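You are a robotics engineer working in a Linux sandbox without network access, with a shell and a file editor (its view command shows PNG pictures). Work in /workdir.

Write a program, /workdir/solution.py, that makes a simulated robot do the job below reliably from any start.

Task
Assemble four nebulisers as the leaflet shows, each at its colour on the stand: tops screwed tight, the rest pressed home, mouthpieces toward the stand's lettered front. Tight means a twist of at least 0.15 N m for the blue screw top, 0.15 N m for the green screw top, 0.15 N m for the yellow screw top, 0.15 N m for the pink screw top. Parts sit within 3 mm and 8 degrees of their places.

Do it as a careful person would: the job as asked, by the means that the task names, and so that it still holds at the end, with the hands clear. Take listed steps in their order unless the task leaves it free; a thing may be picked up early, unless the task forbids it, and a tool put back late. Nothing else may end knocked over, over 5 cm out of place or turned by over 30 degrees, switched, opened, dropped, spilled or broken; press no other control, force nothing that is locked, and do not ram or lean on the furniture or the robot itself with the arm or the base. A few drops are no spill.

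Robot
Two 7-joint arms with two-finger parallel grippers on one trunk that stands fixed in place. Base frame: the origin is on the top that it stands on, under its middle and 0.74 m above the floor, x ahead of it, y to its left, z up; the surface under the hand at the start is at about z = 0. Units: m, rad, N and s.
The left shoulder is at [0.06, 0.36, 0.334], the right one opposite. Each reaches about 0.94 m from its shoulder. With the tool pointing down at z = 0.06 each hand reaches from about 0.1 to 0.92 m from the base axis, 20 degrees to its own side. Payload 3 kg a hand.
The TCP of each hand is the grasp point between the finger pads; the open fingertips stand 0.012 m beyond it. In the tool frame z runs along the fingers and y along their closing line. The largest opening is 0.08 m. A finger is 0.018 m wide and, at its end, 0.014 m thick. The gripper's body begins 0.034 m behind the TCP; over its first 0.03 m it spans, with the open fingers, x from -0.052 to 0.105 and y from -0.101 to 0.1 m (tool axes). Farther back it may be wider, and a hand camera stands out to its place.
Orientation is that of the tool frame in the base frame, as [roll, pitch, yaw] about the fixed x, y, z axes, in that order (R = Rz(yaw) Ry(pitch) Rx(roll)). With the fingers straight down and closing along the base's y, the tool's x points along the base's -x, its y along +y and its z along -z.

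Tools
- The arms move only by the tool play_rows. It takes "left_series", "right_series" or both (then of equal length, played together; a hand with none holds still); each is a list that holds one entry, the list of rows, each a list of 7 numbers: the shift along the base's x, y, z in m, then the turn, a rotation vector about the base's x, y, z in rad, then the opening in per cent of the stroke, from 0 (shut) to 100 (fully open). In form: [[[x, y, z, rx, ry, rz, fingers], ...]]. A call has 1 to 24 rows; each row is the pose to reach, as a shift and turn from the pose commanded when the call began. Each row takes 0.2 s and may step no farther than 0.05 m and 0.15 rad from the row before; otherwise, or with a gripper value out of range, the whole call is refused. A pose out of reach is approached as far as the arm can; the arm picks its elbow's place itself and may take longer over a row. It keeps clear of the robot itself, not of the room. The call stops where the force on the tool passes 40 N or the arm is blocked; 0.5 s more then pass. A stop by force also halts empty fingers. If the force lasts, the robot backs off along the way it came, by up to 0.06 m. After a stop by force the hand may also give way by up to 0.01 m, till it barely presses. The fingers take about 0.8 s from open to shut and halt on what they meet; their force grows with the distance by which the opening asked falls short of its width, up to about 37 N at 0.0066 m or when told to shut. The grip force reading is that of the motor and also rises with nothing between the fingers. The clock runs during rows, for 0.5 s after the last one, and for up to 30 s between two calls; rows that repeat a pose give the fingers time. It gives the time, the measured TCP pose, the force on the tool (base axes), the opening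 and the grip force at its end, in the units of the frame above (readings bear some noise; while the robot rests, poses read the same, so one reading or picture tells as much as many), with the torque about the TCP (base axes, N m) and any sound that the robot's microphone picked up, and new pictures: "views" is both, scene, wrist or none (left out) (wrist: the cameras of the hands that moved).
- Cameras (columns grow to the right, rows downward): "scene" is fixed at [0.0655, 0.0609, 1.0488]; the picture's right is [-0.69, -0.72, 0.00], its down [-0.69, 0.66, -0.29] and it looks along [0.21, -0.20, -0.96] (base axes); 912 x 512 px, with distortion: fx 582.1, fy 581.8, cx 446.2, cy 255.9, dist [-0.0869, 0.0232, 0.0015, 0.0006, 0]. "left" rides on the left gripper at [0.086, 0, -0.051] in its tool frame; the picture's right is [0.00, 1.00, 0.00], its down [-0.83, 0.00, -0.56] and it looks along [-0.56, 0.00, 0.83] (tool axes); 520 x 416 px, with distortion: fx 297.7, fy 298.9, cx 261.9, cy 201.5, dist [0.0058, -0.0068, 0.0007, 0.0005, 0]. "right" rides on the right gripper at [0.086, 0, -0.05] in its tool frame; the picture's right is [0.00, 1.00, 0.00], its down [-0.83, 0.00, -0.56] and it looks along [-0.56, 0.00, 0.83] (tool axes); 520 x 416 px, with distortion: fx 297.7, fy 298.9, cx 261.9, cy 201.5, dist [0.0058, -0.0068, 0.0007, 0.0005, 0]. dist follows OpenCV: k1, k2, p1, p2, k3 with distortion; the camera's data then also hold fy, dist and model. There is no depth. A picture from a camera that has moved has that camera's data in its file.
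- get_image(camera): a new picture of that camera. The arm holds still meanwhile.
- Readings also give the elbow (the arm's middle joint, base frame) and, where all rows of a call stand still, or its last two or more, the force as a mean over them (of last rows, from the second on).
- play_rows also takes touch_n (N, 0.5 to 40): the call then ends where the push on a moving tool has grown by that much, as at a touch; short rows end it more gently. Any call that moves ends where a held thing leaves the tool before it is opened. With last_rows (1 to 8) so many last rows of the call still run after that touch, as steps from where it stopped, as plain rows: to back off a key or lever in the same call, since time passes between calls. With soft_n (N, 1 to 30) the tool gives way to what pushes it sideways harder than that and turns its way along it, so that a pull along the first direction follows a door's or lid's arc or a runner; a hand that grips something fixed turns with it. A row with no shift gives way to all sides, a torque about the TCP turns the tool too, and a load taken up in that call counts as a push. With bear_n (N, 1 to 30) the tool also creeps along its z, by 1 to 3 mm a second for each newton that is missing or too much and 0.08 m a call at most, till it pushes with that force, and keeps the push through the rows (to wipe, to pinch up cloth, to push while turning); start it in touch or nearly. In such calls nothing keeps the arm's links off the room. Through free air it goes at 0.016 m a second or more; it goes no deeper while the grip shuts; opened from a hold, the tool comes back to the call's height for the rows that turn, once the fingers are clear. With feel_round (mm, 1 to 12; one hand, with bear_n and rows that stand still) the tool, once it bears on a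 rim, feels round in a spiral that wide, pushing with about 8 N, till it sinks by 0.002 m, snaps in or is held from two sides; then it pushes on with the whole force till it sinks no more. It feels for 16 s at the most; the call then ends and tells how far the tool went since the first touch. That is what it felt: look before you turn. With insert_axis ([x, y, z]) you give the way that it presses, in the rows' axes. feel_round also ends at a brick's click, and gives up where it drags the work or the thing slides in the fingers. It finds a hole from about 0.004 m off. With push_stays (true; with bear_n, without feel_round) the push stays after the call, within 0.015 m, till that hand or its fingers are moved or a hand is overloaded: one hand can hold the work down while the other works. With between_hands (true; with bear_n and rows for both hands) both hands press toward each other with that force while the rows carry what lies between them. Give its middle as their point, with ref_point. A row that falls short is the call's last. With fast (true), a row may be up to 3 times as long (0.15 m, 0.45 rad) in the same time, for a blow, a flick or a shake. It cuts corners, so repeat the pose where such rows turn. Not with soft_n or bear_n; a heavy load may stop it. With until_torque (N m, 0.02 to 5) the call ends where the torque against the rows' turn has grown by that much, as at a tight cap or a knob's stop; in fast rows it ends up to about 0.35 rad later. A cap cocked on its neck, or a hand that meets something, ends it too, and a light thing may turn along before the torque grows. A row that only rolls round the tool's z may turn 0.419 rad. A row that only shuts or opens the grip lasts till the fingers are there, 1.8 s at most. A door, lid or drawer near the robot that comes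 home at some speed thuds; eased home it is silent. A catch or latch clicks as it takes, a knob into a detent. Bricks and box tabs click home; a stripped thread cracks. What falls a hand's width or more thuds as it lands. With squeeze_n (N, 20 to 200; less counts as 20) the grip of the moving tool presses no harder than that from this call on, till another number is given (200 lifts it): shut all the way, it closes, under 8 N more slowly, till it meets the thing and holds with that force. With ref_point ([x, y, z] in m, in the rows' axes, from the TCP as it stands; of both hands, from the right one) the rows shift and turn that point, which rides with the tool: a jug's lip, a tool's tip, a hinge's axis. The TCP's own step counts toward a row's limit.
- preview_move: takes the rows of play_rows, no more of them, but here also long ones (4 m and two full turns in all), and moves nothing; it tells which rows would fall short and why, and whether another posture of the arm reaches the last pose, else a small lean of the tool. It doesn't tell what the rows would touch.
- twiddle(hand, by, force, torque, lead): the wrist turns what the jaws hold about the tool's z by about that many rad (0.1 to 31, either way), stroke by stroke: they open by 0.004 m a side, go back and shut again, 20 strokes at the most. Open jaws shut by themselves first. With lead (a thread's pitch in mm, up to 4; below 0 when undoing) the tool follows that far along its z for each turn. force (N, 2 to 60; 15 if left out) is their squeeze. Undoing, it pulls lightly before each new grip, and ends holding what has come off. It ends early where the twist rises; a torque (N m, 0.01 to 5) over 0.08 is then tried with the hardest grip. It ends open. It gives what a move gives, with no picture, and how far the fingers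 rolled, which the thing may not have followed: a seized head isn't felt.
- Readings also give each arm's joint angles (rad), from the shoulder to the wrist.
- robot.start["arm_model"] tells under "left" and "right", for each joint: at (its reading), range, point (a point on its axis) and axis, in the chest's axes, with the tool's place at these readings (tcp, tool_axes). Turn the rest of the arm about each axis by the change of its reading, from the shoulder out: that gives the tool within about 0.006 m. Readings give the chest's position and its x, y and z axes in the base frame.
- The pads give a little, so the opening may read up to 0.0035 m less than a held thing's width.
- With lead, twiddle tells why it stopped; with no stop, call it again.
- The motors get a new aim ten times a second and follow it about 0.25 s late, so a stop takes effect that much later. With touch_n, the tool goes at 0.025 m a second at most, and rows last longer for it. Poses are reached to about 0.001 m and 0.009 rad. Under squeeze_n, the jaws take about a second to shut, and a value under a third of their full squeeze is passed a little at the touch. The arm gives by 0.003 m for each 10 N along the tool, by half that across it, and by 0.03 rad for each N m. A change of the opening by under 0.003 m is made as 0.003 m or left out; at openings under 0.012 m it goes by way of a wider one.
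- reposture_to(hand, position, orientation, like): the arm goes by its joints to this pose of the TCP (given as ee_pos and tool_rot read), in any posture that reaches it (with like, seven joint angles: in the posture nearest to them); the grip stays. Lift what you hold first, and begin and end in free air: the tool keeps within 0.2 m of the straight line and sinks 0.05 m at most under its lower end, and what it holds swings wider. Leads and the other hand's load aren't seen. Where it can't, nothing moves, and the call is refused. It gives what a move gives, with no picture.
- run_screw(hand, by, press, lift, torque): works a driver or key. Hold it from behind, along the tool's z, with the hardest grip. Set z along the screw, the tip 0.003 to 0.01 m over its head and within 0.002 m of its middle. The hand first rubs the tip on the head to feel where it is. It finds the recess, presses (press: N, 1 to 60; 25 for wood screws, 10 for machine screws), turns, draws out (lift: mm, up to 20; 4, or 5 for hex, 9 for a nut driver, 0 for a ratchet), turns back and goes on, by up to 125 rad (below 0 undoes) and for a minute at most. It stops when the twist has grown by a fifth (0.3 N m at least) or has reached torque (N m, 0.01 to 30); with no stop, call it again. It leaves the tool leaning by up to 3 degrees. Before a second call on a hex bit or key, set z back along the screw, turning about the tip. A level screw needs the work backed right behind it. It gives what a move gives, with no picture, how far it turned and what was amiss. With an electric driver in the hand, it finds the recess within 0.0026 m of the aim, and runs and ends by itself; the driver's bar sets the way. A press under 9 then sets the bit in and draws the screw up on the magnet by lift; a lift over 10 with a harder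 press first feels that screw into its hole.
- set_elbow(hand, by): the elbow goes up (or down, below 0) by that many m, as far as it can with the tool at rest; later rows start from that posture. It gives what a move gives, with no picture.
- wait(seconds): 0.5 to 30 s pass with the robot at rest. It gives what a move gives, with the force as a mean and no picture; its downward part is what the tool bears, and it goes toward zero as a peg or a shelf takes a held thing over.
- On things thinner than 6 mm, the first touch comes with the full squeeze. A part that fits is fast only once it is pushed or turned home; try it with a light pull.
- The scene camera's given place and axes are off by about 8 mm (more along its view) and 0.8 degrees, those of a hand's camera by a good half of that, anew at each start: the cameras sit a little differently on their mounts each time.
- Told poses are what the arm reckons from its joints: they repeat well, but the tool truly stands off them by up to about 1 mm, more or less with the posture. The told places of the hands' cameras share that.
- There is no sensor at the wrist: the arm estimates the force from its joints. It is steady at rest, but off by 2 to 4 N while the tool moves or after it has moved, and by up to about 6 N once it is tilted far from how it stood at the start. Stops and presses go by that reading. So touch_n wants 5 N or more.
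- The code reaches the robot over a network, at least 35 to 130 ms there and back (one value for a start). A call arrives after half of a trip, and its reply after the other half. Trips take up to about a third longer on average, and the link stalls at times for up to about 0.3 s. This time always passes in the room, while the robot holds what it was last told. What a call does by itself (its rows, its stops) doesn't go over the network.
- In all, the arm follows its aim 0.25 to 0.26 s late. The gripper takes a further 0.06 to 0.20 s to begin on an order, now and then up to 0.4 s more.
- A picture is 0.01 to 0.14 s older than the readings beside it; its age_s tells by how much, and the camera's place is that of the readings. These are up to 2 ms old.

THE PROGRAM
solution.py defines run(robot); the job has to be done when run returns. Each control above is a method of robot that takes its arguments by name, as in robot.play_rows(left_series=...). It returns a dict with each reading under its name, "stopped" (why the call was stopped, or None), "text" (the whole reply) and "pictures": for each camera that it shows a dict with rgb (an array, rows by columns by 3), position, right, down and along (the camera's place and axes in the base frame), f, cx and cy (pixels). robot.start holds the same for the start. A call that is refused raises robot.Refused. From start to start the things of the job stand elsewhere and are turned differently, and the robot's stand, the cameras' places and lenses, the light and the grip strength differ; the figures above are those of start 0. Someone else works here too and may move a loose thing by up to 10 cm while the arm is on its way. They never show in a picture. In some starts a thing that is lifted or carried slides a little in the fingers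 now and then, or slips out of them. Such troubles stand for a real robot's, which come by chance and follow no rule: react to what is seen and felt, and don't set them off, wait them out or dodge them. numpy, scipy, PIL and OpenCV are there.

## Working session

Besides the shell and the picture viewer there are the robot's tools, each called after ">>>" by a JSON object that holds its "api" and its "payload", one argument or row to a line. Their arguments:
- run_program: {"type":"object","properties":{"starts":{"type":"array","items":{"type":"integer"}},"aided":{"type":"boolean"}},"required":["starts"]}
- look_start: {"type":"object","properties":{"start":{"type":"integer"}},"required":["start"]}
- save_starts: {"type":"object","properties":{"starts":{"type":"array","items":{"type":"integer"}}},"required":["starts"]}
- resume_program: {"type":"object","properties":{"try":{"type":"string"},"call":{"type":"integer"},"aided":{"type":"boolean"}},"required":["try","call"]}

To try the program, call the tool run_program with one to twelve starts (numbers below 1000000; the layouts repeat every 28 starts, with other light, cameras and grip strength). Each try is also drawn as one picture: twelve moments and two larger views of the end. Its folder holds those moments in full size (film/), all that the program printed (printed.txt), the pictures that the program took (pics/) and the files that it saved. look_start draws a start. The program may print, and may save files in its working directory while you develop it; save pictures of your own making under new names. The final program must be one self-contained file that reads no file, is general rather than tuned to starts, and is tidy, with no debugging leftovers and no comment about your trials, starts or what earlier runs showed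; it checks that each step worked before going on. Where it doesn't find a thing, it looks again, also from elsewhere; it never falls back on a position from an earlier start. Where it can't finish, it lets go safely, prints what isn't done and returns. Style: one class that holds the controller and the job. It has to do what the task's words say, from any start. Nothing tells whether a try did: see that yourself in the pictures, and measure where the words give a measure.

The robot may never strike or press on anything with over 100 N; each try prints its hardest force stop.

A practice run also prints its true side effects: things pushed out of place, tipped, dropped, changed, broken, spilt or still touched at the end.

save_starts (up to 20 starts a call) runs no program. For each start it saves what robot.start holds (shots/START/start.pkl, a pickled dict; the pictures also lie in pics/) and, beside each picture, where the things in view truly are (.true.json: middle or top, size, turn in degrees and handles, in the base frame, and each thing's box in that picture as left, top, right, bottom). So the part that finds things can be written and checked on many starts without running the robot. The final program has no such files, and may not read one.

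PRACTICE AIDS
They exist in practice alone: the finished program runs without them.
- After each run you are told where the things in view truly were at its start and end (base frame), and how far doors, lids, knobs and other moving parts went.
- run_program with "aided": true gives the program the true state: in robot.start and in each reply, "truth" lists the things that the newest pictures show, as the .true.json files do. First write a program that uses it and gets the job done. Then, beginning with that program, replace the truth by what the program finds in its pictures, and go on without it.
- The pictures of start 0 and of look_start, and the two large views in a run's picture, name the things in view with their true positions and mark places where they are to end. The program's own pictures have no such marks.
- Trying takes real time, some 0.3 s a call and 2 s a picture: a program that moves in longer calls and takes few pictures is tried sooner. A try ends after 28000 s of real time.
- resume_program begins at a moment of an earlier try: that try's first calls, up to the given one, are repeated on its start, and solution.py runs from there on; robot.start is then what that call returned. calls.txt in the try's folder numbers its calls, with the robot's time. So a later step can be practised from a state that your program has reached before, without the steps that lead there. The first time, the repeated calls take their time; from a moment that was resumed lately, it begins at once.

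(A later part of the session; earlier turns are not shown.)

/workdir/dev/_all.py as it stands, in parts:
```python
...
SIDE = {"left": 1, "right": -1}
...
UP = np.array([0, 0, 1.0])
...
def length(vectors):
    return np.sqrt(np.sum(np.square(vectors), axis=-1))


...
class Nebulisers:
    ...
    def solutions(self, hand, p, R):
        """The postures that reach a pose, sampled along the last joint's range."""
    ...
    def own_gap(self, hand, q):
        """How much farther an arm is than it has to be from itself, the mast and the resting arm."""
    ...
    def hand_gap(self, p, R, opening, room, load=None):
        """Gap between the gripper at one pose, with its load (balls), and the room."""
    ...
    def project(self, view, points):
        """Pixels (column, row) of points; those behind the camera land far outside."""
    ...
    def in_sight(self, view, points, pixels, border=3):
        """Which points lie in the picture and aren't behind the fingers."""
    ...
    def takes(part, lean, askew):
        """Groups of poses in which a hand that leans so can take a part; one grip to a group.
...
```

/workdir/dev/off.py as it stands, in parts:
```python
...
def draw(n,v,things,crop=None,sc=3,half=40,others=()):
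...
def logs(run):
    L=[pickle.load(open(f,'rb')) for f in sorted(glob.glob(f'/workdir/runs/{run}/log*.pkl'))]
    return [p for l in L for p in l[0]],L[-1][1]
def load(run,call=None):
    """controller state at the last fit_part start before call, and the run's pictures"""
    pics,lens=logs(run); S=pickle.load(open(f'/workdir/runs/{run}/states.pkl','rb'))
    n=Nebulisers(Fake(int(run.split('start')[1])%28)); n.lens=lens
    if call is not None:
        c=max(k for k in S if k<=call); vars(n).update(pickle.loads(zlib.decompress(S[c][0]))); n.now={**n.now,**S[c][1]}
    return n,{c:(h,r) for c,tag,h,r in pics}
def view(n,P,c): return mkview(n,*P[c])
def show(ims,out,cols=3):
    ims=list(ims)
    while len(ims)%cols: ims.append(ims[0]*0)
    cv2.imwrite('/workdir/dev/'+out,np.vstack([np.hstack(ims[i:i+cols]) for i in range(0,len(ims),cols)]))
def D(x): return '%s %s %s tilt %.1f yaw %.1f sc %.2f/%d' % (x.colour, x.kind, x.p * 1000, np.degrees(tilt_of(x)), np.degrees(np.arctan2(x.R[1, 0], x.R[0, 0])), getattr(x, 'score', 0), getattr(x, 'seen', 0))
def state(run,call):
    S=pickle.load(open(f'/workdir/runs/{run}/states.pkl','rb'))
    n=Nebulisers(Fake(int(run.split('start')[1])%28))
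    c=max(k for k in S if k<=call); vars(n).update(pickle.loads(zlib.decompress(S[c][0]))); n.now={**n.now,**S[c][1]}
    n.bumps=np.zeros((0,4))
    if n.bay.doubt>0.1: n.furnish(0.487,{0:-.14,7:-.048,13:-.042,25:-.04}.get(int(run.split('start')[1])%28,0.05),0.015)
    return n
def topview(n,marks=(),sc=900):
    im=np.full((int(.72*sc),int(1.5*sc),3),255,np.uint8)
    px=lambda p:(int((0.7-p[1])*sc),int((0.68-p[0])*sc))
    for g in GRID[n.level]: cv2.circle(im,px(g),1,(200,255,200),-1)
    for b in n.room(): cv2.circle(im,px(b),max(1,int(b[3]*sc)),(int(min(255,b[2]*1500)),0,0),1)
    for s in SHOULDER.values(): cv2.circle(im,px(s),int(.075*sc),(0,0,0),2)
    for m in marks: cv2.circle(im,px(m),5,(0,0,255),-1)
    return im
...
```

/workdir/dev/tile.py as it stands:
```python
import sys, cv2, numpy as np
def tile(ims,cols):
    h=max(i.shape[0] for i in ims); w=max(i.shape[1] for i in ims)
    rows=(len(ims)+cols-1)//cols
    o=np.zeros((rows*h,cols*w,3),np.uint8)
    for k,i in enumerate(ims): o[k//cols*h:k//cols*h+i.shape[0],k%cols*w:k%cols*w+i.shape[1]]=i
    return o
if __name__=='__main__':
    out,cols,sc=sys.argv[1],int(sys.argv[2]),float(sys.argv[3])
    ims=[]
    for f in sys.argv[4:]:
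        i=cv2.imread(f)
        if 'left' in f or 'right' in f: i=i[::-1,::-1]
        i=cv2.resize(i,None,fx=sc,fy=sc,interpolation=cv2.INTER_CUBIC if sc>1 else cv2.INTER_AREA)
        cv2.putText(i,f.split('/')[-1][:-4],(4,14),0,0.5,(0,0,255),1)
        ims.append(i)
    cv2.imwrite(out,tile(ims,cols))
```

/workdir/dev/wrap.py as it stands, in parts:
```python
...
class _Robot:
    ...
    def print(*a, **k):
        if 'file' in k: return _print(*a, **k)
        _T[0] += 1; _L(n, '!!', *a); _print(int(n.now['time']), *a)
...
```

>>> {"api": "run_program", "payload": {
  "starts": [38,49,34,30,31,32,33,37,43,44,45,46],
  "aided": true
}}

```text
start 38: the program ran to its end; ended at 1590 s after 919 calls; force stops 0; side effects: none; picture: runs/037_start38/film.png
truly, at the start (base frame, m): nebuliser stand middle [0.282, 0.053, 0.017], turned -89.0 degrees; jet cone middle [0.178, -0.317, 0.019], turned -8.0 degrees; jet cone middle [0.262, 0.449, 0.023], turned -88.0 degrees; jet cone middle [0.355, -0.355, 0.023], turned -90.0 degrees; jet cone middle [0.341, 0.331, 0.023], turned -88.0 degrees; blue nebuliser cup middle [0.339, 0.391, 0.025], turned -88.0 degrees; blue screw top middle [0.414, 0.393, 0.024], turned -88.0 degrees; blue valve chamber middle [0.43, -0.175, 0.024], turned -90.0 degrees; blue mouthpiece middle [0.259, 0.328, 0.03], turned -88.0 degrees; green nebuliser cup middle [0.355, -0.235, 0.025], turned -90.0 degrees; green screw top middle [0.43, -0.295, 0.024], turned -90.0 degrees; green valve chamber middle [0.343, 0.271, 0.024], turned -88.0 degrees; green mouthpiece middle [0.265, -0.157, 0.017], turned -75.0 degrees; yellow nebuliser cup middle [0.416, 0.333, 0.025], turned -88.0 degrees; yellow screw top middle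 [0.264, 0.389, 0.024], turned -88.0 degrees; yellow valve chamber middle [0.355, -0.175, 0.024], turned -90.0 degrees
truly, at the end (base frame, m): nebuliser stand middle [0.278, 0.054, 0.017], turned -89.0 degrees; blue nebuliser cup middle [0.279, 0.168, 0.043], turned 167.0 degrees; blue screw top middle [0.279, 0.168, 0.072], turned -86.0 degrees; blue valve chamber middle [0.279, 0.168, 0.097], turned -119.0 degrees; blue mouthpiece middle [0.271, 0.168, 0.13], turned -89.0 degrees; green screw top middle [0.28, 0.092, 0.072], turned 135.0 degrees; green valve chamber middle [0.28, 0.092, 0.097], turned -177.0 degrees; green mouthpiece middle [0.272, 0.092, 0.13], turned -89.0 degrees; yellow screw top middle [0.281, 0.016, 0.072], turned 165.0 degrees; yellow valve chamber middle [0.281, 0.016, 0.097], turned -60.0 degrees; yellow infant mask middle [0.281, 0.016, 0.127], turned -134.0 degrees; pink screw top middle [0.282, -0.06, 0.072], turned 118.0 degrees; pink valve chamber middle [0.282, -0.06, 0.097], turned -72.0 degrees; pink infant mask middle [0.282, -0.06, 0.127], turned -177.0 degrees; teal pyjama top middle [0.14, -0.564, 0.031], its own corners (two of the hem, then the upper outer ends) [[0.07, -0.567, 0.002], [0.131, -0.566, 0.002], [0.17, -0.661, 0.001], [0.083, -0.484, 0.005]], the middle of its top edge [0.224, -0.563, 0.003], 19% lying open; washed parts tray middle [0.34, 0.361, 0.007], turned -88.0 degrees

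start 49: the program ran to its end; ended at 1491 s after 915 calls; force stops 1, the hardest at 41 N; side effects: none; picture: runs/037_start49/film.png
truly, at the start (base frame, m): nebuliser stand middle [0.287, 0.044, 0.017], turned -110.0 degrees; jet cone middle [0.189, -0.367, 0.019], turned 60.0 degrees; jet cone middle [0.265, 0.45, 0.023], turned -92.0 degrees; jet cone middle [0.355, -0.355, 0.023], turned -90.0 degrees; jet cone middle [0.336, 0.328, 0.023], turned -92.0 degrees; blue nebuliser cup middle [0.338, 0.387, 0.025], turned -92.0 degrees; blue screw top middle [0.412, 0.385, 0.024], turned -92.0 degrees; blue valve chamber middle [0.43, -0.175, 0.024], turned -90.0 degrees; blue mouthpiece middle [0.253, 0.33, 0.03], turned -92.0 degrees; green nebuliser cup middle [0.355, -0.235, 0.025], turned -90.0 degrees; green screw top middle [0.43, -0.295, 0.024], turned -90.0 degrees; green valve chamber middle [0.334, 0.268, 0.024], turned -92.0 degrees; green mouthpiece middle [0.273, -0.175, 0.03], turned -90.0 degrees; yellow nebuliser cup middle [0.41, 0.325, 0.025], turned -92.0 degrees; yellow screw top middle [0.263, 0.39, 0.024], turned -92.0 degrees; yellow valve chamber middle [0.355, -0.175, 0.024], turned -90.0 degrees
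truly, at the end (base frame, m): nebuliser stand middle [0.286, 0.046, 0.017], turned -110.0 degrees; blue nebuliser cup middle [0.327, 0.153, 0.043], turned -169.0 degrees; blue screw top middle [0.327, 0.153, 0.072], turned 116.0 degrees; blue valve chamber middle [0.327, 0.153, 0.097], turned -126.0 degrees; blue mouthpiece middle [0.32, 0.155, 0.13], turned -110.0 degrees; green nebuliser cup middle [0.301, 0.081, 0.043], turned 101.0 degrees; green screw top middle [0.301, 0.081, 0.072], turned 111.0 degrees; green valve chamber middle [0.301, 0.081, 0.097], turned 173.0 degrees; green mouthpiece middle [0.294, 0.084, 0.13], turned -107.0 degrees; yellow screw top middle [0.275, 0.01, 0.072], turned 123.0 degrees; yellow valve chamber middle [0.275, 0.01, 0.097], turned -124.0 degrees; yellow infant mask middle [0.275, 0.01, 0.127], turned 10.0 degrees; pink nebuliser cup middle [0.249, -0.061, 0.043], turned -54.0 degrees; pink screw top middle [0.249, -0.061, 0.072], turned -12.0 degrees; pink valve chamber middle [0.249, -0.061, 0.097], turned -125.0 degrees; pink infant mask middle [0.249, -0.061, 0.127], turned -173.0 degrees

start 34: the program ran to its end; ended at 1436 s after 842 calls; force stops 1, the hardest at 50 N; side effects: none; picture: runs/037_start34/film.png
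truly, at the start (base frame, m): nebuliser stand middle [0.275, -0.047, 0.017], turned 22.0 degrees; jet cone middle [0.191, -0.432, 0.019], turned 157.0 degrees; jet cone middle [0.256, 0.367, 0.023], turned -93.0 degrees; jet cone middle [0.355, -0.455, 0.023], turned -90.0 degrees; jet cone middle [0.326, 0.244, 0.023], turned -93.0 degrees; blue nebuliser cup middle [0.328, 0.303, 0.025], turned -93.0 degrees; blue screw top middle [0.403, 0.3, 0.024], turned -93.0 degrees; blue valve chamber middle [0.43, -0.275, 0.024], turned -90.0 degrees; blue mouthpiece middle [0.243, 0.247, 0.03], turned -93.0 degrees; green nebuliser cup middle [0.355, -0.335, 0.025], turned -90.0 degrees; green screw top middle [0.43, -0.395, 0.024], turned -90.0 degrees; green valve chamber middle [0.323, 0.184, 0.024], turned -93.0 degrees; green mouthpiece middle [0.273, -0.275, 0.03], turned -90.0 degrees; yellow nebuliser cup middle [0.4, 0.24, 0.025], turned -93.0 degrees; yellow screw top middle [0.253, 0.307, 0.024], turned -93.0 degrees; yellow valve chamber middle [0.355, -0.275, 0.024], turned -90.0 degrees
truly, at the end (base frame, m): nebuliser stand middle [0.275, -0.046, 0.017], turned 22.0 degrees; blue nebuliser cup middle [0.168, -0.088, 0.043], turned 143.0 degrees; blue screw top middle [0.168, -0.088, 0.072], turned 20.0 degrees; green nebuliser cup middle [0.239, -0.059, 0.043], turned -31.0 degrees; green screw top middle [0.239, -0.059, 0.072], turned -117.0 degrees; green valve chamber middle [0.239, -0.059, 0.097], turned -70.0 degrees; green mouthpiece middle [0.242, -0.066, 0.13], turned 22.0 degrees; yellow nebuliser cup middle [0.309, -0.03, 0.043], turned -111.0 degrees; yellow screw top middle [0.309, -0.03, 0.072], turned -96.0 degrees; yellow valve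 chamber middle [0.309, -0.03, 0.097], turned -68.0 degrees; yellow infant mask middle [0.309, -0.03, 0.127], turned -68.0 degrees; pink nebuliser cup middle [0.38, -0.002, 0.043], turned 78.0 degrees; pink screw top middle [0.38, -0.002, 0.072], turned 154.0 degrees; pink valve chamber middle [0.38, -0.002, 0.097], turned -70.0 degrees; pink infant mask middle [0.38, -0.002, 0.127], turned -70.0 degrees; teal pyjama top middle [0.14, -0.664, 0.031], its own corners (two of the hem, then the upper outer ends) [[0.07, -0.667, 0.002], [0.131, -0.666, 0.002], [0.17, -0.761, 0.001], [0.083, -0.584, 0.005]], the middle of its top edge [0.224, -0.663, 0.003], 19% lying open

start 30: the program ran to its end; ended at 1590 s after 931 calls; force stops 0; side effects: none; picture: runs/037_start30/film.png
truly, at the start (base frame, m): nebuliser stand middle [0.227, 0.099, 0.017], turned 7.0 degrees; jet cone middle [0.28, -0.295, 0.023], turned -90.0 degrees; jet cone middle [0.274, 0.421, 0.023], turned -98.0 degrees; jet cone middle [0.355, -0.355, 0.023], turned -90.0 degrees; jet cone middle [0.332, 0.292, 0.023], turned -98.0 degrees; blue nebuliser cup middle [0.34, 0.351, 0.025], turned -98.0 degrees; blue screw top middle [0.414, 0.341, 0.024], turned -98.0 degrees; blue valve chamber middle [0.43, -0.175, 0.024], turned -90.0 degrees; blue mouthpiece middle [0.25, 0.303, 0.03], turned -98.0 degrees; green nebuliser cup middle [0.355, -0.235, 0.025], turned -90.0 degrees; green screw top middle [0.43, -0.295, 0.024], turned -90.0 degrees; green valve chamber middle [0.324, 0.233, 0.024], turned -98.0 degrees; green mouthpiece middle [0.273, -0.175, 0.03], turned -90.0 degrees; yellow nebuliser cup middle [0.406, 0.282, 0.025], turned -98.0 degrees; yellow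 screw top middle [0.266, 0.362, 0.024], turned -98.0 degrees; yellow valve chamber middle [0.355, -0.175, 0.024], turned -90.0 degrees
truly, at the end (base frame, m): nebuliser stand middle [0.226, 0.099, 0.017], turned 8.0 degrees; blue screw top middle [0.113, 0.085, 0.072], turned -136.0 degrees; blue valve chamber middle [0.113, 0.085, 0.097], turned -83.0 degrees; blue mouthpiece middle [0.114, 0.078, 0.13], turned 7.0 degrees; green screw top middle [0.188, 0.095, 0.072], turned -123.0 degrees; green valve chamber middle [0.188, 0.095, 0.097], turned -91.0 degrees; green mouthpiece middle [0.189, 0.088, 0.13], turned 7.0 degrees; yellow screw top middle [0.264, 0.106, 0.072], turned -80.0 degrees; yellow valve chamber middle [0.264, 0.106, 0.097], turned -82.0 degrees; yellow infant mask middle [0.264, 0.106, 0.127], turned -82.0 degrees; pink nebuliser cup middle [0.339, 0.116, 0.043], turned 117.0 degrees; pink screw top middle [0.339, 0.116, 0.072], turned -115.0 degrees; pink valve chamber middle [0.339, 0.116, 0.097], turned -93.0 degrees; pink infant mask middle [0.339, 0.116, 0.127], turned -93.0 degrees; teal pyjama top middle [0.14, -0.564, 0.031], its own corners (two of the hem, then the upper outer ends) [[0.07, -0.567, 0.002], [0.131, -0.566, 0.002], [0.17, -0.661, 0.001], [0.083, -0.484, 0.005]], the middle of its top edge [0.224, -0.563, 0.003], 19% lying open; washed parts tray middle [0.336, 0.322, 0.007], turned -98.0 degrees
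185 blue cup: a part is not where it was

start 31: the program ran to its end; ended at 919 s after 571 calls; force stops 1, the hardest at 43 N; side effects: none; picture: runs/037_start31/film.png
truly, at the start (base frame, m): nebuliser stand middle [0.283, -0.102, 0.017], turned 3.0 degrees; jet cone middle [0.26, 0.334, 0.023], turned -88.0 degrees; jet cone middle [0.355, -0.455, 0.023], turned -90.0 degrees; jet cone middle [0.338, 0.216, 0.023], turned -88.0 degrees; blue nebuliser cup middle [0.337, 0.276, 0.025], turned -88.0 degrees; blue screw top middle [0.412, 0.278, 0.024], turned -88.0 degrees; blue valve chamber middle [0.43, -0.275, 0.024], turned -90.0 degrees; blue mouthpiece middle [0.256, 0.214, 0.03], turned -88.0 degrees; green nebuliser cup middle [0.355, -0.335, 0.025], turned -90.0 degrees; green screw top middle [0.43, -0.395, 0.024], turned -90.0 degrees; green valve chamber middle [0.34, 0.156, 0.024], turned -88.0 degrees; green mouthpiece middle [0.273, -0.275, 0.03], turned -90.0 degrees; yellow nebuliser cup middle [0.413, 0.218, 0.025], turned -88.0 degrees; yellow screw top middle [0.262, 0.274, 0.024], turned -88.0 degrees; yellow valve chamber middle [0.355, -0.275, 0.024], turned -90.0 degrees; yellow infant mask middle [0.43, -0.455, 0.027], turned -90.0 degrees
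truly, at the end (base frame, m): nebuliser stand middle [0.283, -0.102, 0.017], turned 3.0 degrees; jet cone middle [0.097, -0.459, 0.019], turned 68.0 degrees; jet cone middle [0.26, 0.334, 0.023], turned -88.0 degrees; jet cone middle [0.355, -0.455, 0.023], turned -90.0 degrees; jet cone middle [0.338, 0.216, 0.023], turned -88.0 degrees; blue nebuliser cup middle [0.169, -0.106, 0.043], turned -146.0 degrees; blue screw top middle [0.412, 0.278, 0.024], turned -88.0 degrees; blue valve chamber middle [0.43, -0.275, 0.024], turned -90.0 degrees; blue mouthpiece middle [0.256, 0.214, 0.03], turned -88.0 degrees; green nebuliser cup middle [0.245, -0.102, 0.043], turned -27.0 degrees; green screw top middle [0.43, -0.395, 0.024], turned -90.0 degrees; green valve chamber middle [0.34, 0.156, 0.024], turned -88.0 degrees; green mouthpiece middle [0.273, -0.275, 0.03], turned -90.0 degrees; yellow nebuliser cup middle [0.321, -0.099, 0.043], turned -87.0 degrees; yellow screw top middle [0.262, 0.274, 0.024], turned -88.0 degrees; yellow valve chamber middle [0.355, -0.275, 0.024], turned -90.0 degrees
342 blue cone: the part is out of reach
391 blue cone: the part is out of reach
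455 blue cone: the part is out of reach
519 blue cone: the part is out of reach
587 blue cone: the part is out of reach
654 blue cone: the part is out of reach
718 blue cone: the part is out of reach
783 blue cone: the part is out of reach
851 blue cone: the part is out of reach

start 32: the program ran to its end; ended at 1467 s after 860 calls; force stops 0; side effects: none; picture: runs/037_start32/film.png
truly, at the start (base frame, m): nebuliser stand middle [0.264, 0.05, 0.017], turned 28.0 degrees; jet cone middle [0.252, 0.421, 0.023], turned -90.0 degrees; jet cone middle [0.355, -0.355, 0.023], turned -90.0 degrees; jet cone middle [0.328, 0.301, 0.023], turned -90.0 degrees; blue nebuliser cup middle [0.327, 0.361, 0.025], turned -90.0 degrees; blue screw top middle [0.402, 0.361, 0.024], turned -90.0 degrees; blue valve chamber middle [0.43, -0.175, 0.024], turned -90.0 degrees; blue mouthpiece middle [0.245, 0.301, 0.03], turned -90.0 degrees; green nebuliser cup middle [0.355, -0.235, 0.025], turned -90.0 degrees; green screw top middle [0.43, -0.295, 0.024], turned -90.0 degrees; green valve chamber middle [0.328, 0.241, 0.024], turned -90.0 degrees; green mouthpiece middle [0.273, -0.175, 0.03], turned -90.0 degrees; yellow nebuliser cup middle [0.403, 0.301, 0.025], turned -90.0 degrees; yellow screw top middle [0.252, 0.361, 0.024], turned -90.0 degrees; yellow valve chamber middle [0.355, -0.175, 0.024], turned -90.0 degrees; yellow infant mask middle [0.43, -0.355, 0.027], turned -90.0 degrees
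truly, at the end (base frame, m): nebuliser stand middle [0.262, 0.051, 0.017], turned 27.0 degrees; blue mouthpiece middle [0.164, -0.006, 0.13], turned 28.0 degrees; green nebuliser cup middle [0.228, 0.036, 0.043], turned -89.0 degrees; green screw top middle [0.228, 0.036, 0.072], turned -21.0 degrees; green valve chamber middle [0.228, 0.036, 0.097], turned -63.0 degrees; green mouthpiece middle [0.231, 0.029, 0.13], turned 28.0 degrees; yellow nebuliser cup middle [0.295, 0.071, 0.043], turned 34.0 degrees; yellow screw top middle [0.295, 0.071, 0.072], turned -84.0 degrees; yellow valve chamber middle [0.295, 0.071, 0.097], turned -62.0 degrees; yellow infant mask middle [0.295, 0.071, 0.127], turned -48.0 degrees; pink nebuliser cup middle [0.363, 0.106, 0.043], turned -157.0 degrees; pink screw top middle [0.363, 0.106, 0.072], turned 29.0 degrees; pink valve chamber middle [0.363, 0.106, 0.097], turned -62.0 degrees; pink infant mask middle [0.363, 0.106, 0.127], turned -62.0 degrees; teal pyjama top middle [0.14, -0.564, 0.031], its own corners (two of the hem, then the upper outer ends) [[0.07, -0.567, 0.002], [0.131, -0.566, 0.002], [0.17, -0.661, 0.001], [0.083, -0.484, 0.005]], the middle of its top edge [0.224, -0.563, 0.003], 19% lying open; washed parts tray middle [0.327, 0.331, 0.007], turned -90.0 degrees

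start 33: the program ran to its end; ended at 1440 s after 868 calls; force stops 0; side effects: none; picture: runs/037_start33/film.png
truly, at the start (base frame, m): nebuliser stand middle [0.275, -0.047, 0.017], turned -96.0 degrees; jet cone middle [0.224, -0.49, 0.019], turned -21.0 degrees; jet cone middle [0.26, 0.36, 0.023], turned -87.0 degrees; jet cone middle [0.355, -0.455, 0.023], turned -90.0 degrees; jet cone middle [0.341, 0.244, 0.023], turned -87.0 degrees; blue nebuliser cup middle [0.338, 0.303, 0.025], turned -87.0 degrees; blue screw top middle [0.413, 0.307, 0.024], turned -87.0 degrees; blue valve chamber middle [0.43, -0.275, 0.024], turned -90.0 degrees; blue mouthpiece middle [0.259, 0.239, 0.03], turned -87.0 degrees; green nebuliser cup middle [0.355, -0.335, 0.025], turned -90.0 degrees; green screw top middle [0.43, -0.395, 0.024], turned -90.0 degrees; green valve chamber middle [0.344, 0.184, 0.024], turned -87.0 degrees; green mouthpiece middle [0.273, -0.275, 0.03], turned -90.0 degrees; yellow nebuliser cup middle [0.416, 0.247, 0.025], turned -87.0 degrees; yellow screw top middle [0.263, 0.3, 0.024], turned -87.0 degrees; yellow valve chamber middle [0.355, -0.275, 0.024], turned -90.0 degrees
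truly, at the end (base frame, m): nebuliser stand middle [0.272, -0.049, 0.017], turned -96.0 degrees; blue screw top middle [0.286, 0.064, 0.072], turned 151.0 degrees; blue valve chamber middle [0.286, 0.064, 0.097], turned -126.0 degrees; blue mouthpiece middle [0.279, 0.065, 0.13], turned -97.0 degrees; green screw top middle [0.278, -0.012, 0.072], turned 116.0 degrees; green valve chamber middle [0.278, -0.012, 0.097], turned 177.0 degrees; green mouthpiece middle [0.271, -0.011, 0.13], turned -96.0 degrees; yellow screw top middle [0.27, -0.087, 0.072], turned -126.0 degrees; yellow valve chamber middle [0.27, -0.087, 0.097], turned -51.0 degrees; yellow infant mask middle [0.27, -0.087, 0.127], turned -156.0 degrees; pink nebuliser cup middle [0.263, -0.163, 0.043], turned -58.0 degrees; pink screw top middle [0.263, -0.163, 0.072], turned -118.0 degrees; pink valve chamber middle [0.263, -0.163, 0.097], turned -138.0 degrees; pink infant mask middle [0.263, -0.163, 0.127], turned 178.0 degrees; teal pyjama top middle [0.14, -0.664, 0.031], its own corners (two of the hem, then the upper outer ends) [[0.07, -0.667, 0.002], [0.131, -0.666, 0.002], [0.17, -0.761, 0.001], [0.083, -0.584, 0.005]], the middle of its top edge [0.224, -0.663, 0.003], 19% lying open; rinsed parts tray middle [0.355, -0.365, 0.007], turned -90.0 degrees

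start 37: the program ran to its end; ended at 1711 s after 1053 calls; force stops 0; side effects: none; picture: runs/037_start37/film.png
truly, at the start (base frame, m): nebuliser stand middle [0.284, 0.038, 0.017], turned 172.0 degrees; jet cone middle [0.249, -0.311, 0.023], turned -40.0 degrees; jet cone middle [0.25, 0.415, 0.023], turned -83.0 degrees; jet cone middle [0.355, -0.355, 0.023], turned -90.0 degrees; jet cone middle [0.339, 0.305, 0.023], turned -83.0 degrees; blue nebuliser cup middle [0.332, 0.365, 0.025], turned -83.0 degrees; blue screw top middle [0.407, 0.374, 0.024], turned -83.0 degrees; blue valve chamber middle [0.43, -0.175, 0.024], turned -90.0 degrees; blue mouthpiece middle [0.258, 0.295, 0.03], turned -83.0 degrees; green nebuliser cup middle [0.355, -0.235, 0.025], turned -90.0 degrees; green screw top middle [0.43, -0.295, 0.024], turned -90.0 degrees; green valve chamber middle [0.347, 0.246, 0.024], turned -83.0 degrees; green mouthpiece middle [0.273, -0.175, 0.03], turned -90.0 degrees; yellow nebuliser cup middle [0.414, 0.314, 0.025], turned -83.0 degrees; yellow screw top middle [0.258, 0.356, 0.024], turned -83.0 degrees; yellow valve chamber middle [0.355, -0.175, 0.024], turned -90.0 degrees
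truly, at the end (base frame, m): nebuliser stand middle [0.284, 0.042, 0.017], turned 170.0 degrees; blue nebuliser cup middle [0.396, 0.021, 0.043], turned 95.0 degrees; blue screw top middle [0.396, 0.021, 0.072], turned 50.0 degrees; blue valve chamber middle [0.396, 0.021, 0.097], turned 80.0 degrees; blue mouthpiece middle [0.397, 0.028, 0.13], turned 171.0 degrees; green nebuliser cup middle [0.321, 0.034, 0.043], turned -83.0 degrees; green screw top middle [0.321, 0.034, 0.072], turned 53.0 degrees; green valve chamber middle [0.321, 0.034, 0.097], turned 133.0 degrees; green mouthpiece middle [0.322, 0.041, 0.13], turned 170.0 degrees; yellow nebuliser cup middle [0.246, 0.047, 0.043], turned 42.0 degrees; yellow screw top middle [0.246, 0.047, 0.072], turned -34.0 degrees; yellow valve chamber middle [0.246, 0.047, 0.097], turned -85.0 degrees; yellow infant mask middle [0.246, 0.047, 0.127], turned 80.0 degrees; pink nebuliser cup middle [0.171, 0.06, 0.043], turned 61.0 degrees; pink screw top middle [0.171, 0.06, 0.072], turned -105.0 degrees; pink valve chamber middle [0.171, 0.06, 0.097], turned -165.0 degrees
248 yellow cup: a part slipped out of the fingers
405 pink cup: a part is not where it was
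1217 pink top: the stand is not where it was

start 43: the program ran to its end; ended at 1489 s after 837 calls; force stops 1, the hardest at 43 N; side effects: none; picture: runs/037_start43/film.png
truly, at the start (base frame, m): nebuliser stand middle [0.291, 0.024, 0.017], turned 0.0 degrees; jet cone middle [0.251, -0.403, 0.023], turned 138.0 degrees; jet cone middle [0.267, 0.334, 0.023], turned -87.0 degrees; jet cone middle [0.355, -0.455, 0.023], turned -90.0 degrees; jet cone middle [0.347, 0.218, 0.023], turned -87.0 degrees; blue nebuliser cup middle [0.344, 0.278, 0.025], turned -87.0 degrees; blue screw top middle [0.419, 0.281, 0.024], turned -87.0 degrees; blue valve chamber middle [0.43, -0.275, 0.024], turned -90.0 degrees; blue mouthpiece middle [0.265, 0.214, 0.03], turned -87.0 degrees; green nebuliser cup middle [0.355, -0.335, 0.025], turned -90.0 degrees; green screw top middle [0.43, -0.395, 0.024], turned -90.0 degrees; green valve chamber middle [0.35, 0.158, 0.024], turned -87.0 degrees; green mouthpiece middle [0.273, -0.275, 0.03], turned -90.0 degrees; yellow nebuliser cup middle [0.422, 0.221, 0.025], turned -87.0 degrees; yellow screw top middle [0.27, 0.274, 0.024], turned -87.0 degrees; yellow valve chamber middle [0.355, -0.275, 0.024], turned -90.0 degrees
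truly, at the end (base frame, m): nebuliser stand middle [0.288, 0.024, 0.017], turned 1.0 degrees; blue screw top middle [0.174, 0.025, 0.072], turned 35.0 degrees; blue valve chamber middle [0.174, 0.025, 0.097], turned -89.0 degrees; blue mouthpiece middle [0.174, 0.017, 0.13], turned 1.0 degrees; green nebuliser cup middle [0.25, 0.026, 0.043], turned -106.0 degrees; green screw top middle [0.25, 0.026, 0.072], turned -151.0 degrees; green valve chamber middle [0.25, 0.026, 0.097], turned -87.0 degrees; green mouthpiece middle [0.251, 0.018, 0.13], turned 1.0 degrees; yellow screw top middle [0.326, 0.026, 0.072], turned -120.0 degrees; yellow valve chamber middle [0.326, 0.026, 0.097], turned -29.0 degrees; yellow infant mask middle [0.326, 0.026, 0.127], turned -74.0 degrees; pink screw top middle [0.402, 0.027, 0.072], turned -56.0 degrees; pink valve chamber middle [0.402, 0.027, 0.097], turned -86.0 degrees; pink infant mask middle [0.402, 0.027, 0.127], turned -86.0 degrees; teal pyjama top middle [0.14, -0.664, 0.031], its own corners (two of the hem, then the upper outer ends) [[0.07, -0.667, 0.002], [0.131, -0.666, 0.002], [0.17, -0.761, 0.001], [0.083, -0.584, 0.005]], the middle of its top edge [0.224, -0.663, 0.003], 19% lying open; rinsed parts tray middle [0.355, -0.365, 0.007], turned -90.0 degrees

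start 44: the program ran to its end; ended at 1463 s after 883 calls; force stops 1, the hardest at 44 N; side effects: none; picture: runs/037_start44/film.png
truly, at the start (base frame, m): nebuliser stand middle [0.234, 0.066, 0.017], turned 18.0 degrees; jet cone middle [0.255, -0.358, 0.023], turned 100.0 degrees; jet cone middle [0.264, 0.415, 0.023], turned -91.0 degrees; jet cone middle [0.345, -0.416, 0.023], turned -91.0 degrees; jet cone middle [0.337, 0.294, 0.023], turned -91.0 degrees; blue nebuliser cup middle [0.338, 0.354, 0.025], turned -91.0 degrees; blue screw top middle [0.413, 0.353, 0.024], turned -91.0 degrees; blue valve chamber middle [0.423, -0.237, 0.024], turned -91.0 degrees; blue mouthpiece middle [0.254, 0.295, 0.03], turned -91.0 degrees; green nebuliser cup middle [0.347, -0.296, 0.025], turned -91.0 degrees; green screw top middle [0.421, -0.357, 0.024], turned -91.0 degrees; green valve chamber middle [0.336, 0.234, 0.024], turned -91.0 degrees; green mouthpiece middle [0.266, -0.235, 0.03], turned -91.0 degrees; yellow nebuliser cup middle [0.412, 0.293, 0.025], turned -91.0 degrees; yellow screw top middle [0.263, 0.355, 0.024], turned -91.0 degrees; yellow valve chamber middle [0.348, -0.236, 0.024], turned -91.0 degrees
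truly, at the end (base frame, m): nebuliser stand middle [0.233, 0.068, 0.017], turned 17.0 degrees; blue mouthpiece middle [0.126, 0.029, 0.13], turned 17.0 degrees; green nebuliser cup middle [0.196, 0.059, 0.043], turned -55.0 degrees; green screw top middle [0.196, 0.059, 0.072], turned -116.0 degrees; green valve chamber middle [0.196, 0.059, 0.097], turned -43.0 degrees; green mouthpiece middle [0.199, 0.052, 0.13], turned 19.0 degrees; yellow nebuliser cup middle [0.269, 0.081, 0.043], turned -70.0 degrees; yellow screw top middle [0.269, 0.081, 0.072], turned -74.0 degrees; yellow valve chamber middle [0.269, 0.081, 0.097], turned -73.0 degrees; yellow infant mask middle [0.269, 0.081, 0.127], turned -74.0 degrees; pink nebuliser cup middle [0.341, 0.104, 0.043], turned 132.0 degrees; pink screw top middle [0.341, 0.104, 0.072], turned -68.0 degrees; pink valve chamber middle [0.341, 0.104, 0.097], turned -74.0 degrees; pink infant mask middle [0.341, 0.104, 0.127], turned -74.0 degrees; teal pyjama top middle [0.14, -0.614, 0.031], its own corners (two of the hem, then the upper outer ends) [[0.07, -0.617, 0.002], [0.131, -0.616, 0.002], [0.17, -0.711, 0.001], [0.083, -0.534, 0.005]], the middle of its top edge [0.224, -0.613, 0.003], 19% lying open; washed parts tray middle [0.337, 0.324, 0.007], turned -91.0 degrees
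294 pink cup: a part is not where it was

start 45: the program ran to its end; ended at 1451 s after 837 calls; force stops 0; side effects: none; picture: runs/037_start45/film.png
truly, at the start (base frame, m): nebuliser stand middle [0.236, -0.052, 0.017], turned 137.0 degrees; jet cone middle [0.28, -0.41, 0.023], turned -94.0 degrees; jet cone middle [0.256, 0.37, 0.023], turned -84.0 degrees; jet cone middle [0.355, -0.455, 0.023], turned -90.0 degrees; jet cone middle [0.344, 0.259, 0.023], turned -84.0 degrees; blue nebuliser cup middle [0.337, 0.318, 0.025], turned -84.0 degrees; blue screw top middle [0.412, 0.326, 0.024], turned -84.0 degrees; blue valve chamber middle [0.43, -0.275, 0.024], turned -90.0 degrees; blue mouthpiece middle [0.262, 0.25, 0.03], turned -84.0 degrees; green nebuliser cup middle [0.355, -0.335, 0.025], turned -90.0 degrees; green screw top middle [0.43, -0.395, 0.024], turned -90.0 degrees; green valve chamber middle [0.35, 0.199, 0.024], turned -84.0 degrees; green mouthpiece middle [0.273, -0.275, 0.03], turned -90.0 degrees; yellow nebuliser cup middle [0.418, 0.267, 0.025], turned -84.0 degrees; yellow screw top middle [0.263, 0.31, 0.024], turned -84.0 degrees; yellow valve chamber middle [0.355, -0.275, 0.024], turned -90.0 degrees
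truly, at the end (base frame, m): nebuliser stand middle [0.237, -0.051, 0.017], turned 136.0 degrees; blue nebuliser cup middle [0.318, -0.131, 0.043], turned 141.0 degrees; blue screw top middle [0.318, -0.131, 0.072], turned 66.0 degrees; blue valve chamber middle [0.318, -0.131, 0.097], turned 46.0 degrees; blue mouthpiece middle [0.323, -0.126, 0.13], turned 136.0 degrees; green nebuliser cup middle [0.263, -0.079, 0.043], turned -47.0 degrees; green screw top middle [0.263, -0.079, 0.072], turned 37.0 degrees; green valve chamber middle [0.263, -0.079, 0.097], turned 98.0 degrees; green mouthpiece middle [0.268, -0.073, 0.13], turned 137.0 degrees; yellow nebuliser cup middle [0.209, -0.026, 0.043], turned -177.0 degrees; yellow screw top middle [0.209, -0.026, 0.072], turned -12.0 degrees; yellow valve chamber middle [0.209, -0.026, 0.097], turned -29.0 degrees; yellow infant mask middle [0.209, -0.026, 0.127], turned 46.0 degrees; pink nebuliser cup middle [0.154, 0.027, 0.043], turned -29.0 degrees; pink screw top middle [0.154, 0.027, 0.072], turned 140.0 degrees; pink valve chamber middle [0.154, 0.027, 0.097], turned -173.0 degrees

start 46: the program ran to its end; ended at 1635 s after 926 calls; force stops 1, the hardest at 40 N; side effects: none; picture: runs/037_start46/film.png
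truly, at the start (base frame, m): nebuliser stand middle [0.272, -0.002, 0.017], turned 176.0 degrees; jet cone middle [0.197, -0.447, 0.019], turned 175.0 degrees; jet cone middle [0.355, -0.455, 0.023], turned -90.0 degrees; jet cone middle [0.339, 0.223, 0.023], turned -93.0 degrees; blue nebuliser cup middle [0.343, 0.283, 0.025], turned -93.0 degrees; blue screw top middle [0.418, 0.279, 0.024], turned -93.0 degrees; blue valve chamber middle [0.43, -0.275, 0.024], turned -90.0 degrees; blue mouthpiece middle [0.257, 0.228, 0.03], turned -93.0 degrees; green nebuliser cup middle [0.355, -0.335, 0.025], turned -90.0 degrees; green screw top middle [0.43, -0.395, 0.024], turned -90.0 degrees; green valve chamber middle [0.336, 0.164, 0.024], turned -93.0 degrees; green mouthpiece middle [0.273, -0.275, 0.03], turned -90.0 degrees; yellow nebuliser cup middle [0.414, 0.219, 0.025], turned -93.0 degrees; yellow screw top middle [0.268, 0.288, 0.024], turned -93.0 degrees; yellow valve chamber middle [0.355, -0.275, 0.024], turned -90.0 degrees; yellow infant mask middle [0.43, -0.455, 0.027], turned -90.0 degrees
truly, at the end (base frame, m): nebuliser stand middle [0.272, -0.001, 0.017], turned 176.0 degrees; blue nebuliser cup middle [0.385, -0.011, 0.043], turned 116.0 degrees; blue screw top middle [0.385, -0.011, 0.072], turned 39.0 degrees; blue valve chamber middle [0.385, -0.011, 0.097], turned 86.0 degrees; blue mouthpiece middle [0.386, -0.004, 0.13], turned 174.0 degrees; green nebuliser cup middle [0.31, -0.005, 0.043], turned -60.0 degrees; green screw top middle [0.31, -0.005, 0.072], turned 61.0 degrees; green valve chamber middle [0.31, -0.005, 0.097], turned -157.0 degrees; green mouthpiece middle [0.31, 0.002, 0.13], turned 176.0 degrees; yellow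 valve chamber middle [0.234, 0.0, 0.097], turned -19.0 degrees; yellow infant mask middle [0.234, 0.0, 0.127], turned 86.0 degrees; pink screw top middle [0.158, 0.006, 0.072], turned 147.0 degrees; pink valve chamber middle [0.158, 0.006, 0.097], turned 173.0 degrees; pink infant mask middle [0.158, 0.006, 0.127], turned 82.0 degrees; teal pyjama top middle [0.14, -0.664, 0.031], its own corners (two of the hem, then the upper outer ends) [[0.07, -0.667, 0.002], [0.131, -0.666, 0.002], [0.17, -0.761, 0.001], [0.083, -0.584, 0.005]], the middle of its top edge [0.224, -0.663, 0.003], 19% lying open; rinsed parts tray middle [0.355, -0.365, 0.007], turned -90.0 degrees
863 yellow top: a part is not where it was
```

```bash
cd /workdir && ls -d runs/*start3 runs/*start31 runs/*start03 2>/dev/null; grep -h "force on the tool\|overload\|passed\|40 N" runs/037_*/trace.txt | sed -E 's/ +/ /g' | cut -c1-220 | head; cat > /tmp/a.py <<'E'
exec(open('/workdir/dev/off.py').read())
np.set_printoptions(precision=1)
n=state('037_start31',260); n.shunned=[]
part=min(n.parts,key=lambda p:length(p.p[:2]-[.097,-.459])); print(D(part))
room=n.room()
for hand in SIDE:
  for lean in (0.45,0.6,0.75,0.9,1.05,1.2,1.35,-0.45,-0.6,-0.75):
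    out=[]
    for g in n.takes(part,lean,0):
        for t in g:
            gs=[]
            for rise in (0,0.07):
                q=n.solutions(hand,t.p+rise*UP,t.R); gs.append(n.own_gap(hand,q).max() if len(q) else -1)
            if min(gs)>-0.012: out.append('%d: %.0f/%.0f h%.0f'%(np.degrees(np.arctan2(-t.R[1,2],-t.R[0,2])),gs[0]*1000,gs[1]*1000,1000*n.hand_gap(t.p,t.R,t.width+0.012,room)))
    print(hand,lean,out)
cv2.imwrite('dev/t.png',topview(n,[part.p],sc=700))
E
python /tmp/a.py
```

```text
runs/034_start31
runs/035_start31
runs/036_start31
runs/037_start31
 92 148.1 stock cpu 40 None stand [227.1 100.3 21.2] tilt 0.0 yaw 7.6 sc 0.98/627 bay 0.486 0.066 missing [] ycup:0.96 pcup:0.96 bcup:0.96 gcup:0.94 pmas:0.93 ymas:0.92 gtop:0.90 ptop:0.88 ytop:0.88 btop:0.85 bmou:0.82 p
 139 204.2 > play_rows r ['bear_n', 'soft_n'] [ 245.2 -102.4 51.4] F [0.8, -1.9, 1.3] w 0.0359 q7 -0.57 {'stopped': 'stopped in row 3 (right hand): the force on the tool passed its limit at 43 N (the reading', 'heard': '
 605 1101.2 > play_rows r ['bear_n', 'soft_n'] [168.9 -88.1 103.2] F [2.3, 1.1, -4.4] w 0.0329 q7 0.37 {'stopped': 'stopped in row 6 (right hand): the force on the tool passed its limit at 50 N (the reading', 'heard': 's
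 362 554.7 > play_rows l ['bear_n', 'feel_round'] [175.2 26.2 91. ] F [-1.8, 1.9, -1.1] w 0.0213 q7 -1.35 {'stopped': 'stopped in row 4 (left hand): the force on the tool passed its limit at 43 N (the readings', 'head pa
 774 1313.4 > play_rows r ['bear_n', 'soft_n'] [124.1 35. 129.4] F [-1.8, -2.3, 5.3] w 0.026 q7 -2.92 {'stopped': 'stopped in row 9 (right hand): the force on the tool passed its limit at 44 N (the reading', 'heard': 'sn
 93 158.5 stock cpu 40 None stand [271.6 -3.6 20.4] tilt 0.0 yaw 175.6 sc 0.94/738 bay 0.486 -0.054 missing [] ycup:0.98 pcup:0.98 pmas:0.96 gcup:0.95 ymas:0.93 gmou:0.89 bcup:0.86 yval:0.86 gtop:0.84 ytop:0.83 bval:0.78
 356 579.2 > play_rows r ['touch_n'] [158.6 3.3 78.5] F [-0.2, -0.9, 1.3] w 0.0121 q7 -0.33 {'stopped': 'stopped in row 17 (right hand): the force on the tool passed its limit at 40 N (the readin', 'stopped in row 17 (ri
 142 211.1 > play_rows l ['bear_n', 'soft_n'] [326.8 150.8 49.7] F [0.5, 0.8, -2.3] w 0.036 q7 -2.43 {'stopped': 'stopped in row 3 (left hand): the force on the tool passed its limit at 41 N (the readings', 'heard': 'sna
white cone [  97.  -458.4    3. ] tilt 0.0 yaw 0.0 sc 0.77/130
left 0.45 []
left 0.6 []
left 0.75 []
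left 0.9 []
left 1.05 []
left 1.2 []
left 1.35 []
left -0.45 []
left -0.6 []
left -0.75 []
right 0.45 []
right 0.6 []
right 0.75 []
right 0.9 []
right 1.05 []
right 1.2 []
right 1.35 []
right -0.45 []
right -0.6 []
right -0.75 []
```

View /workdir/dev/t.png

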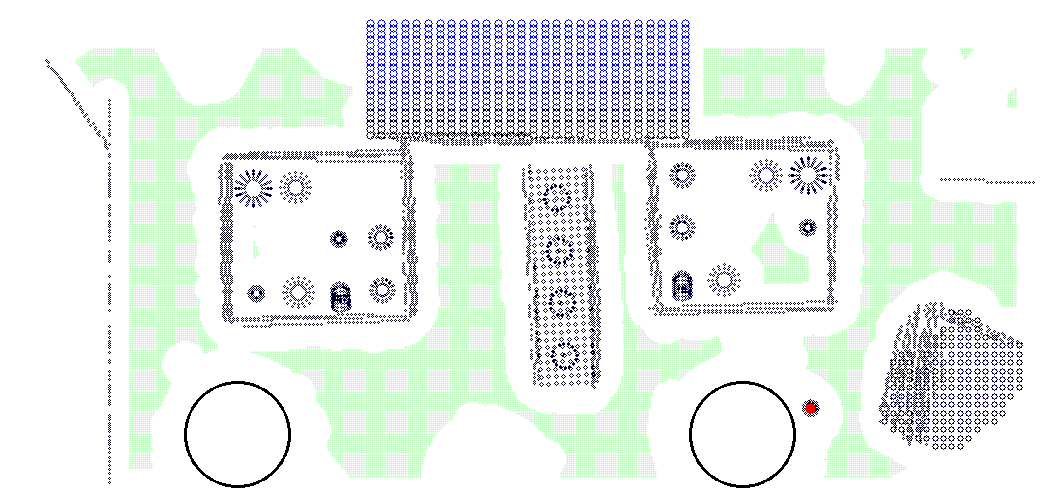

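```bash
cd /workdir && cat > /tmp/a.py <<'E'
exec(open('/workdir/dev/off.py').read())
for run in ('037_start31','035_start31','034_start31'):
    pics,_=logs(run); last=None
    for c,tag,h,r in pics:
        for q in r.get('truth',[]):
            if q['name']=='jet cone' and q['centre'][1]<-0.25 and q['centre'][0]<0.3 and q['centre']!=last: print(run,c,r['time'],q['centre'],q['yaw']); last=q['centre']
n,P=load('037_start31',300); p=np.array([.097,-.459,.02]); ims=[]
for c in sorted(P):
    v=view(n,P,c) if c<420 else None
    if v and n.in_sight(v,p[None],n.project(v,p[None]),30)[0]: ims.append(draw(n,v,[],p,2,110))
show(ims[:8],'t.png',4)
E
python /tmp/a.py; for s in 38 49 34 46; do grep "best_way way white cone\|grip False" runs/037_start$s/trace.txt | sed -E 's/ +/ /g' | cut -c1-170 | tail -4; echo; done; ls shots/3/pics; cat shots/3/pics/000_scene.true.json | head -c 600
```

```text
037_start31 31 39.6 [0.097, -0.459, 0.019] 68.0
035_start31 31 38.2 [0.097, -0.459, 0.019] 68.0
034_start31 31 37.4 [0.097, -0.459, 0.019] 68.0
 284 468.5 best_way way white cone(0) left lean 0.35 cost 4.8+2.2 take [264.6 448.4 41. ] put [279.7 93. 80.1] lean 0.35 tilt 0 seat cpu 5
 313 509.3 best_way way white cone(0) left lean 0.90 cost 11.8+3.0 take [ 180.8 -314. 39.1] put [184. 128.6 36.1] lean 0.90 tilt 0 tabl cpu 8
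 343 555.5 best_way way white cone(0) right lean 0.00 cost 0.8+1.1 take [185.4 130.8 40.4] put [281.9 16.5 78.6] lean -0.00 tilt 0 seat 
 375 600.7 best_way way white cone(0) right lean 0.00 cost 2.2+1.4 take [ 355. -354.8 41. ] put [282.2 -59.1 79.8] lean -0.00 tilt 0 seat 

 286 397.9 best_way way white cone(0) left lean 0.50 cost 4.8+2.1 take [265. 449.8 41. ] put [301.9 81.3 79.2] lean 0.50 tilt 0 seat cpu 4
 314 437.2 best_way way white cone(0) right lean 0.00 cost 2.1+1.5 take [ 354.5 -353.9 41. ] put [276.2 9.7 78.6] lean -0.00 tilt 0 seat 
 345 477.3 best_way way white cone(0) right lean 0.90 cost 9.8+2.4 take [ 192.4 -366.2 39.1] put [378. -63.9 36.1] lean 0.90 tilt 0 tabl cpu 6
 372 517.5 best_way way white cone(0) left lean 0.00 cost 0.7+0.7 take [378.1 -60.5 40. ] put [250.1 -61.9 78.8] lean 0.00 tilt 0 seat 

 232 353.8 best_way way white cone(0) left lean 0.00 cost 1.4+0.8 take [161.5 59.8 41.4] put [171.1 -89. 78.2] lean -0.00 tilt 0 seat 
 264 399.3 best_way way white cone(0) right lean 0.00 cost 1.4+1.2 take [325.9 243. 41. ] put [238.1 -59.4 78.2] lean -0.00 tilt 0 seat 
 292 440.0 best_way way white cone(0) right lean -0.35 cost 6.1+2.4 take [256.8 366.4 41. ] put [308.1 -31.9 80. ] lean -0.35 tilt 0 seat cpu 5
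 323 485.0 best_way way white cone(0) right lean 0.00 cost 1.7+0.8 take [ 354.5 -454.3 41. ] put [378.2 -1.3 80.2] lean -0.00 tilt 0 seat 

 231 395.9 best_way way white cone(0) right lean 0.00 cost 1.2+1.1 take [339.6 223.9 41. ] put [382.8 -9.1 79. ] lean -0.00 tilt 0 seat 
 261 436.8 best_way way white cone(0) right lean -0.20 cost 4.8+2.3 take [271.8 347.6 41. ] put [310.3 -7.8 79.3] lean -0.20 tilt 0 seat cpu 7
 292 484.3 best_way way white cone(0) right lean -0.20 cost 7.2+3.5 take [ 197.2 -446.8 41. ] put [234.6 -2.1 78.1] lean -0.20 tilt 0 seat 
 324 531.4 best_way way white cone(0) right lean 0.00 cost 2.0+1.7 take [ 355.3 -454.4 41. ] put [158.7 3. 80.1] lean 0.00 tilt 0 seat 

000_left.json
000_left.png
000_left.true.json
000_right.json
000_right.png
000_right.true.json
000_scene.json
000_scene.png
000_scene.true.json
{"time_s": 0.0, "things": [{"name": "nebuliser stand", "centre": [0.283, -0.102, 0.017], "size": [0.31, 0.08, 0.034], "yaw": 3.0, "tilt": 0, "foot_top_z": [0.0, 0.035], "box": [447, 236, 582, 298]}, {"name": "jet cone", "centre": [0.26, 0.334, 0.023], "size": [0.022, 0.022, 0.038], "yaw": -88.0, "tilt": 0, "foot_top_z": [0.004, 0.042], "box": [418, 426, 434, 451]}, {"name": "jet cone", "centre": [0.355, -0.455, 0.023], "size": [0.022, 0.022, 0.038], "yaw": -90.0, "tilt": 0, "foot_top_z": [0.004, 0.042], "box": [544, 174, 553, 190]}, {"name": "jet cone", "centre": [0.338, 0.216, 0.023], "size":
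```

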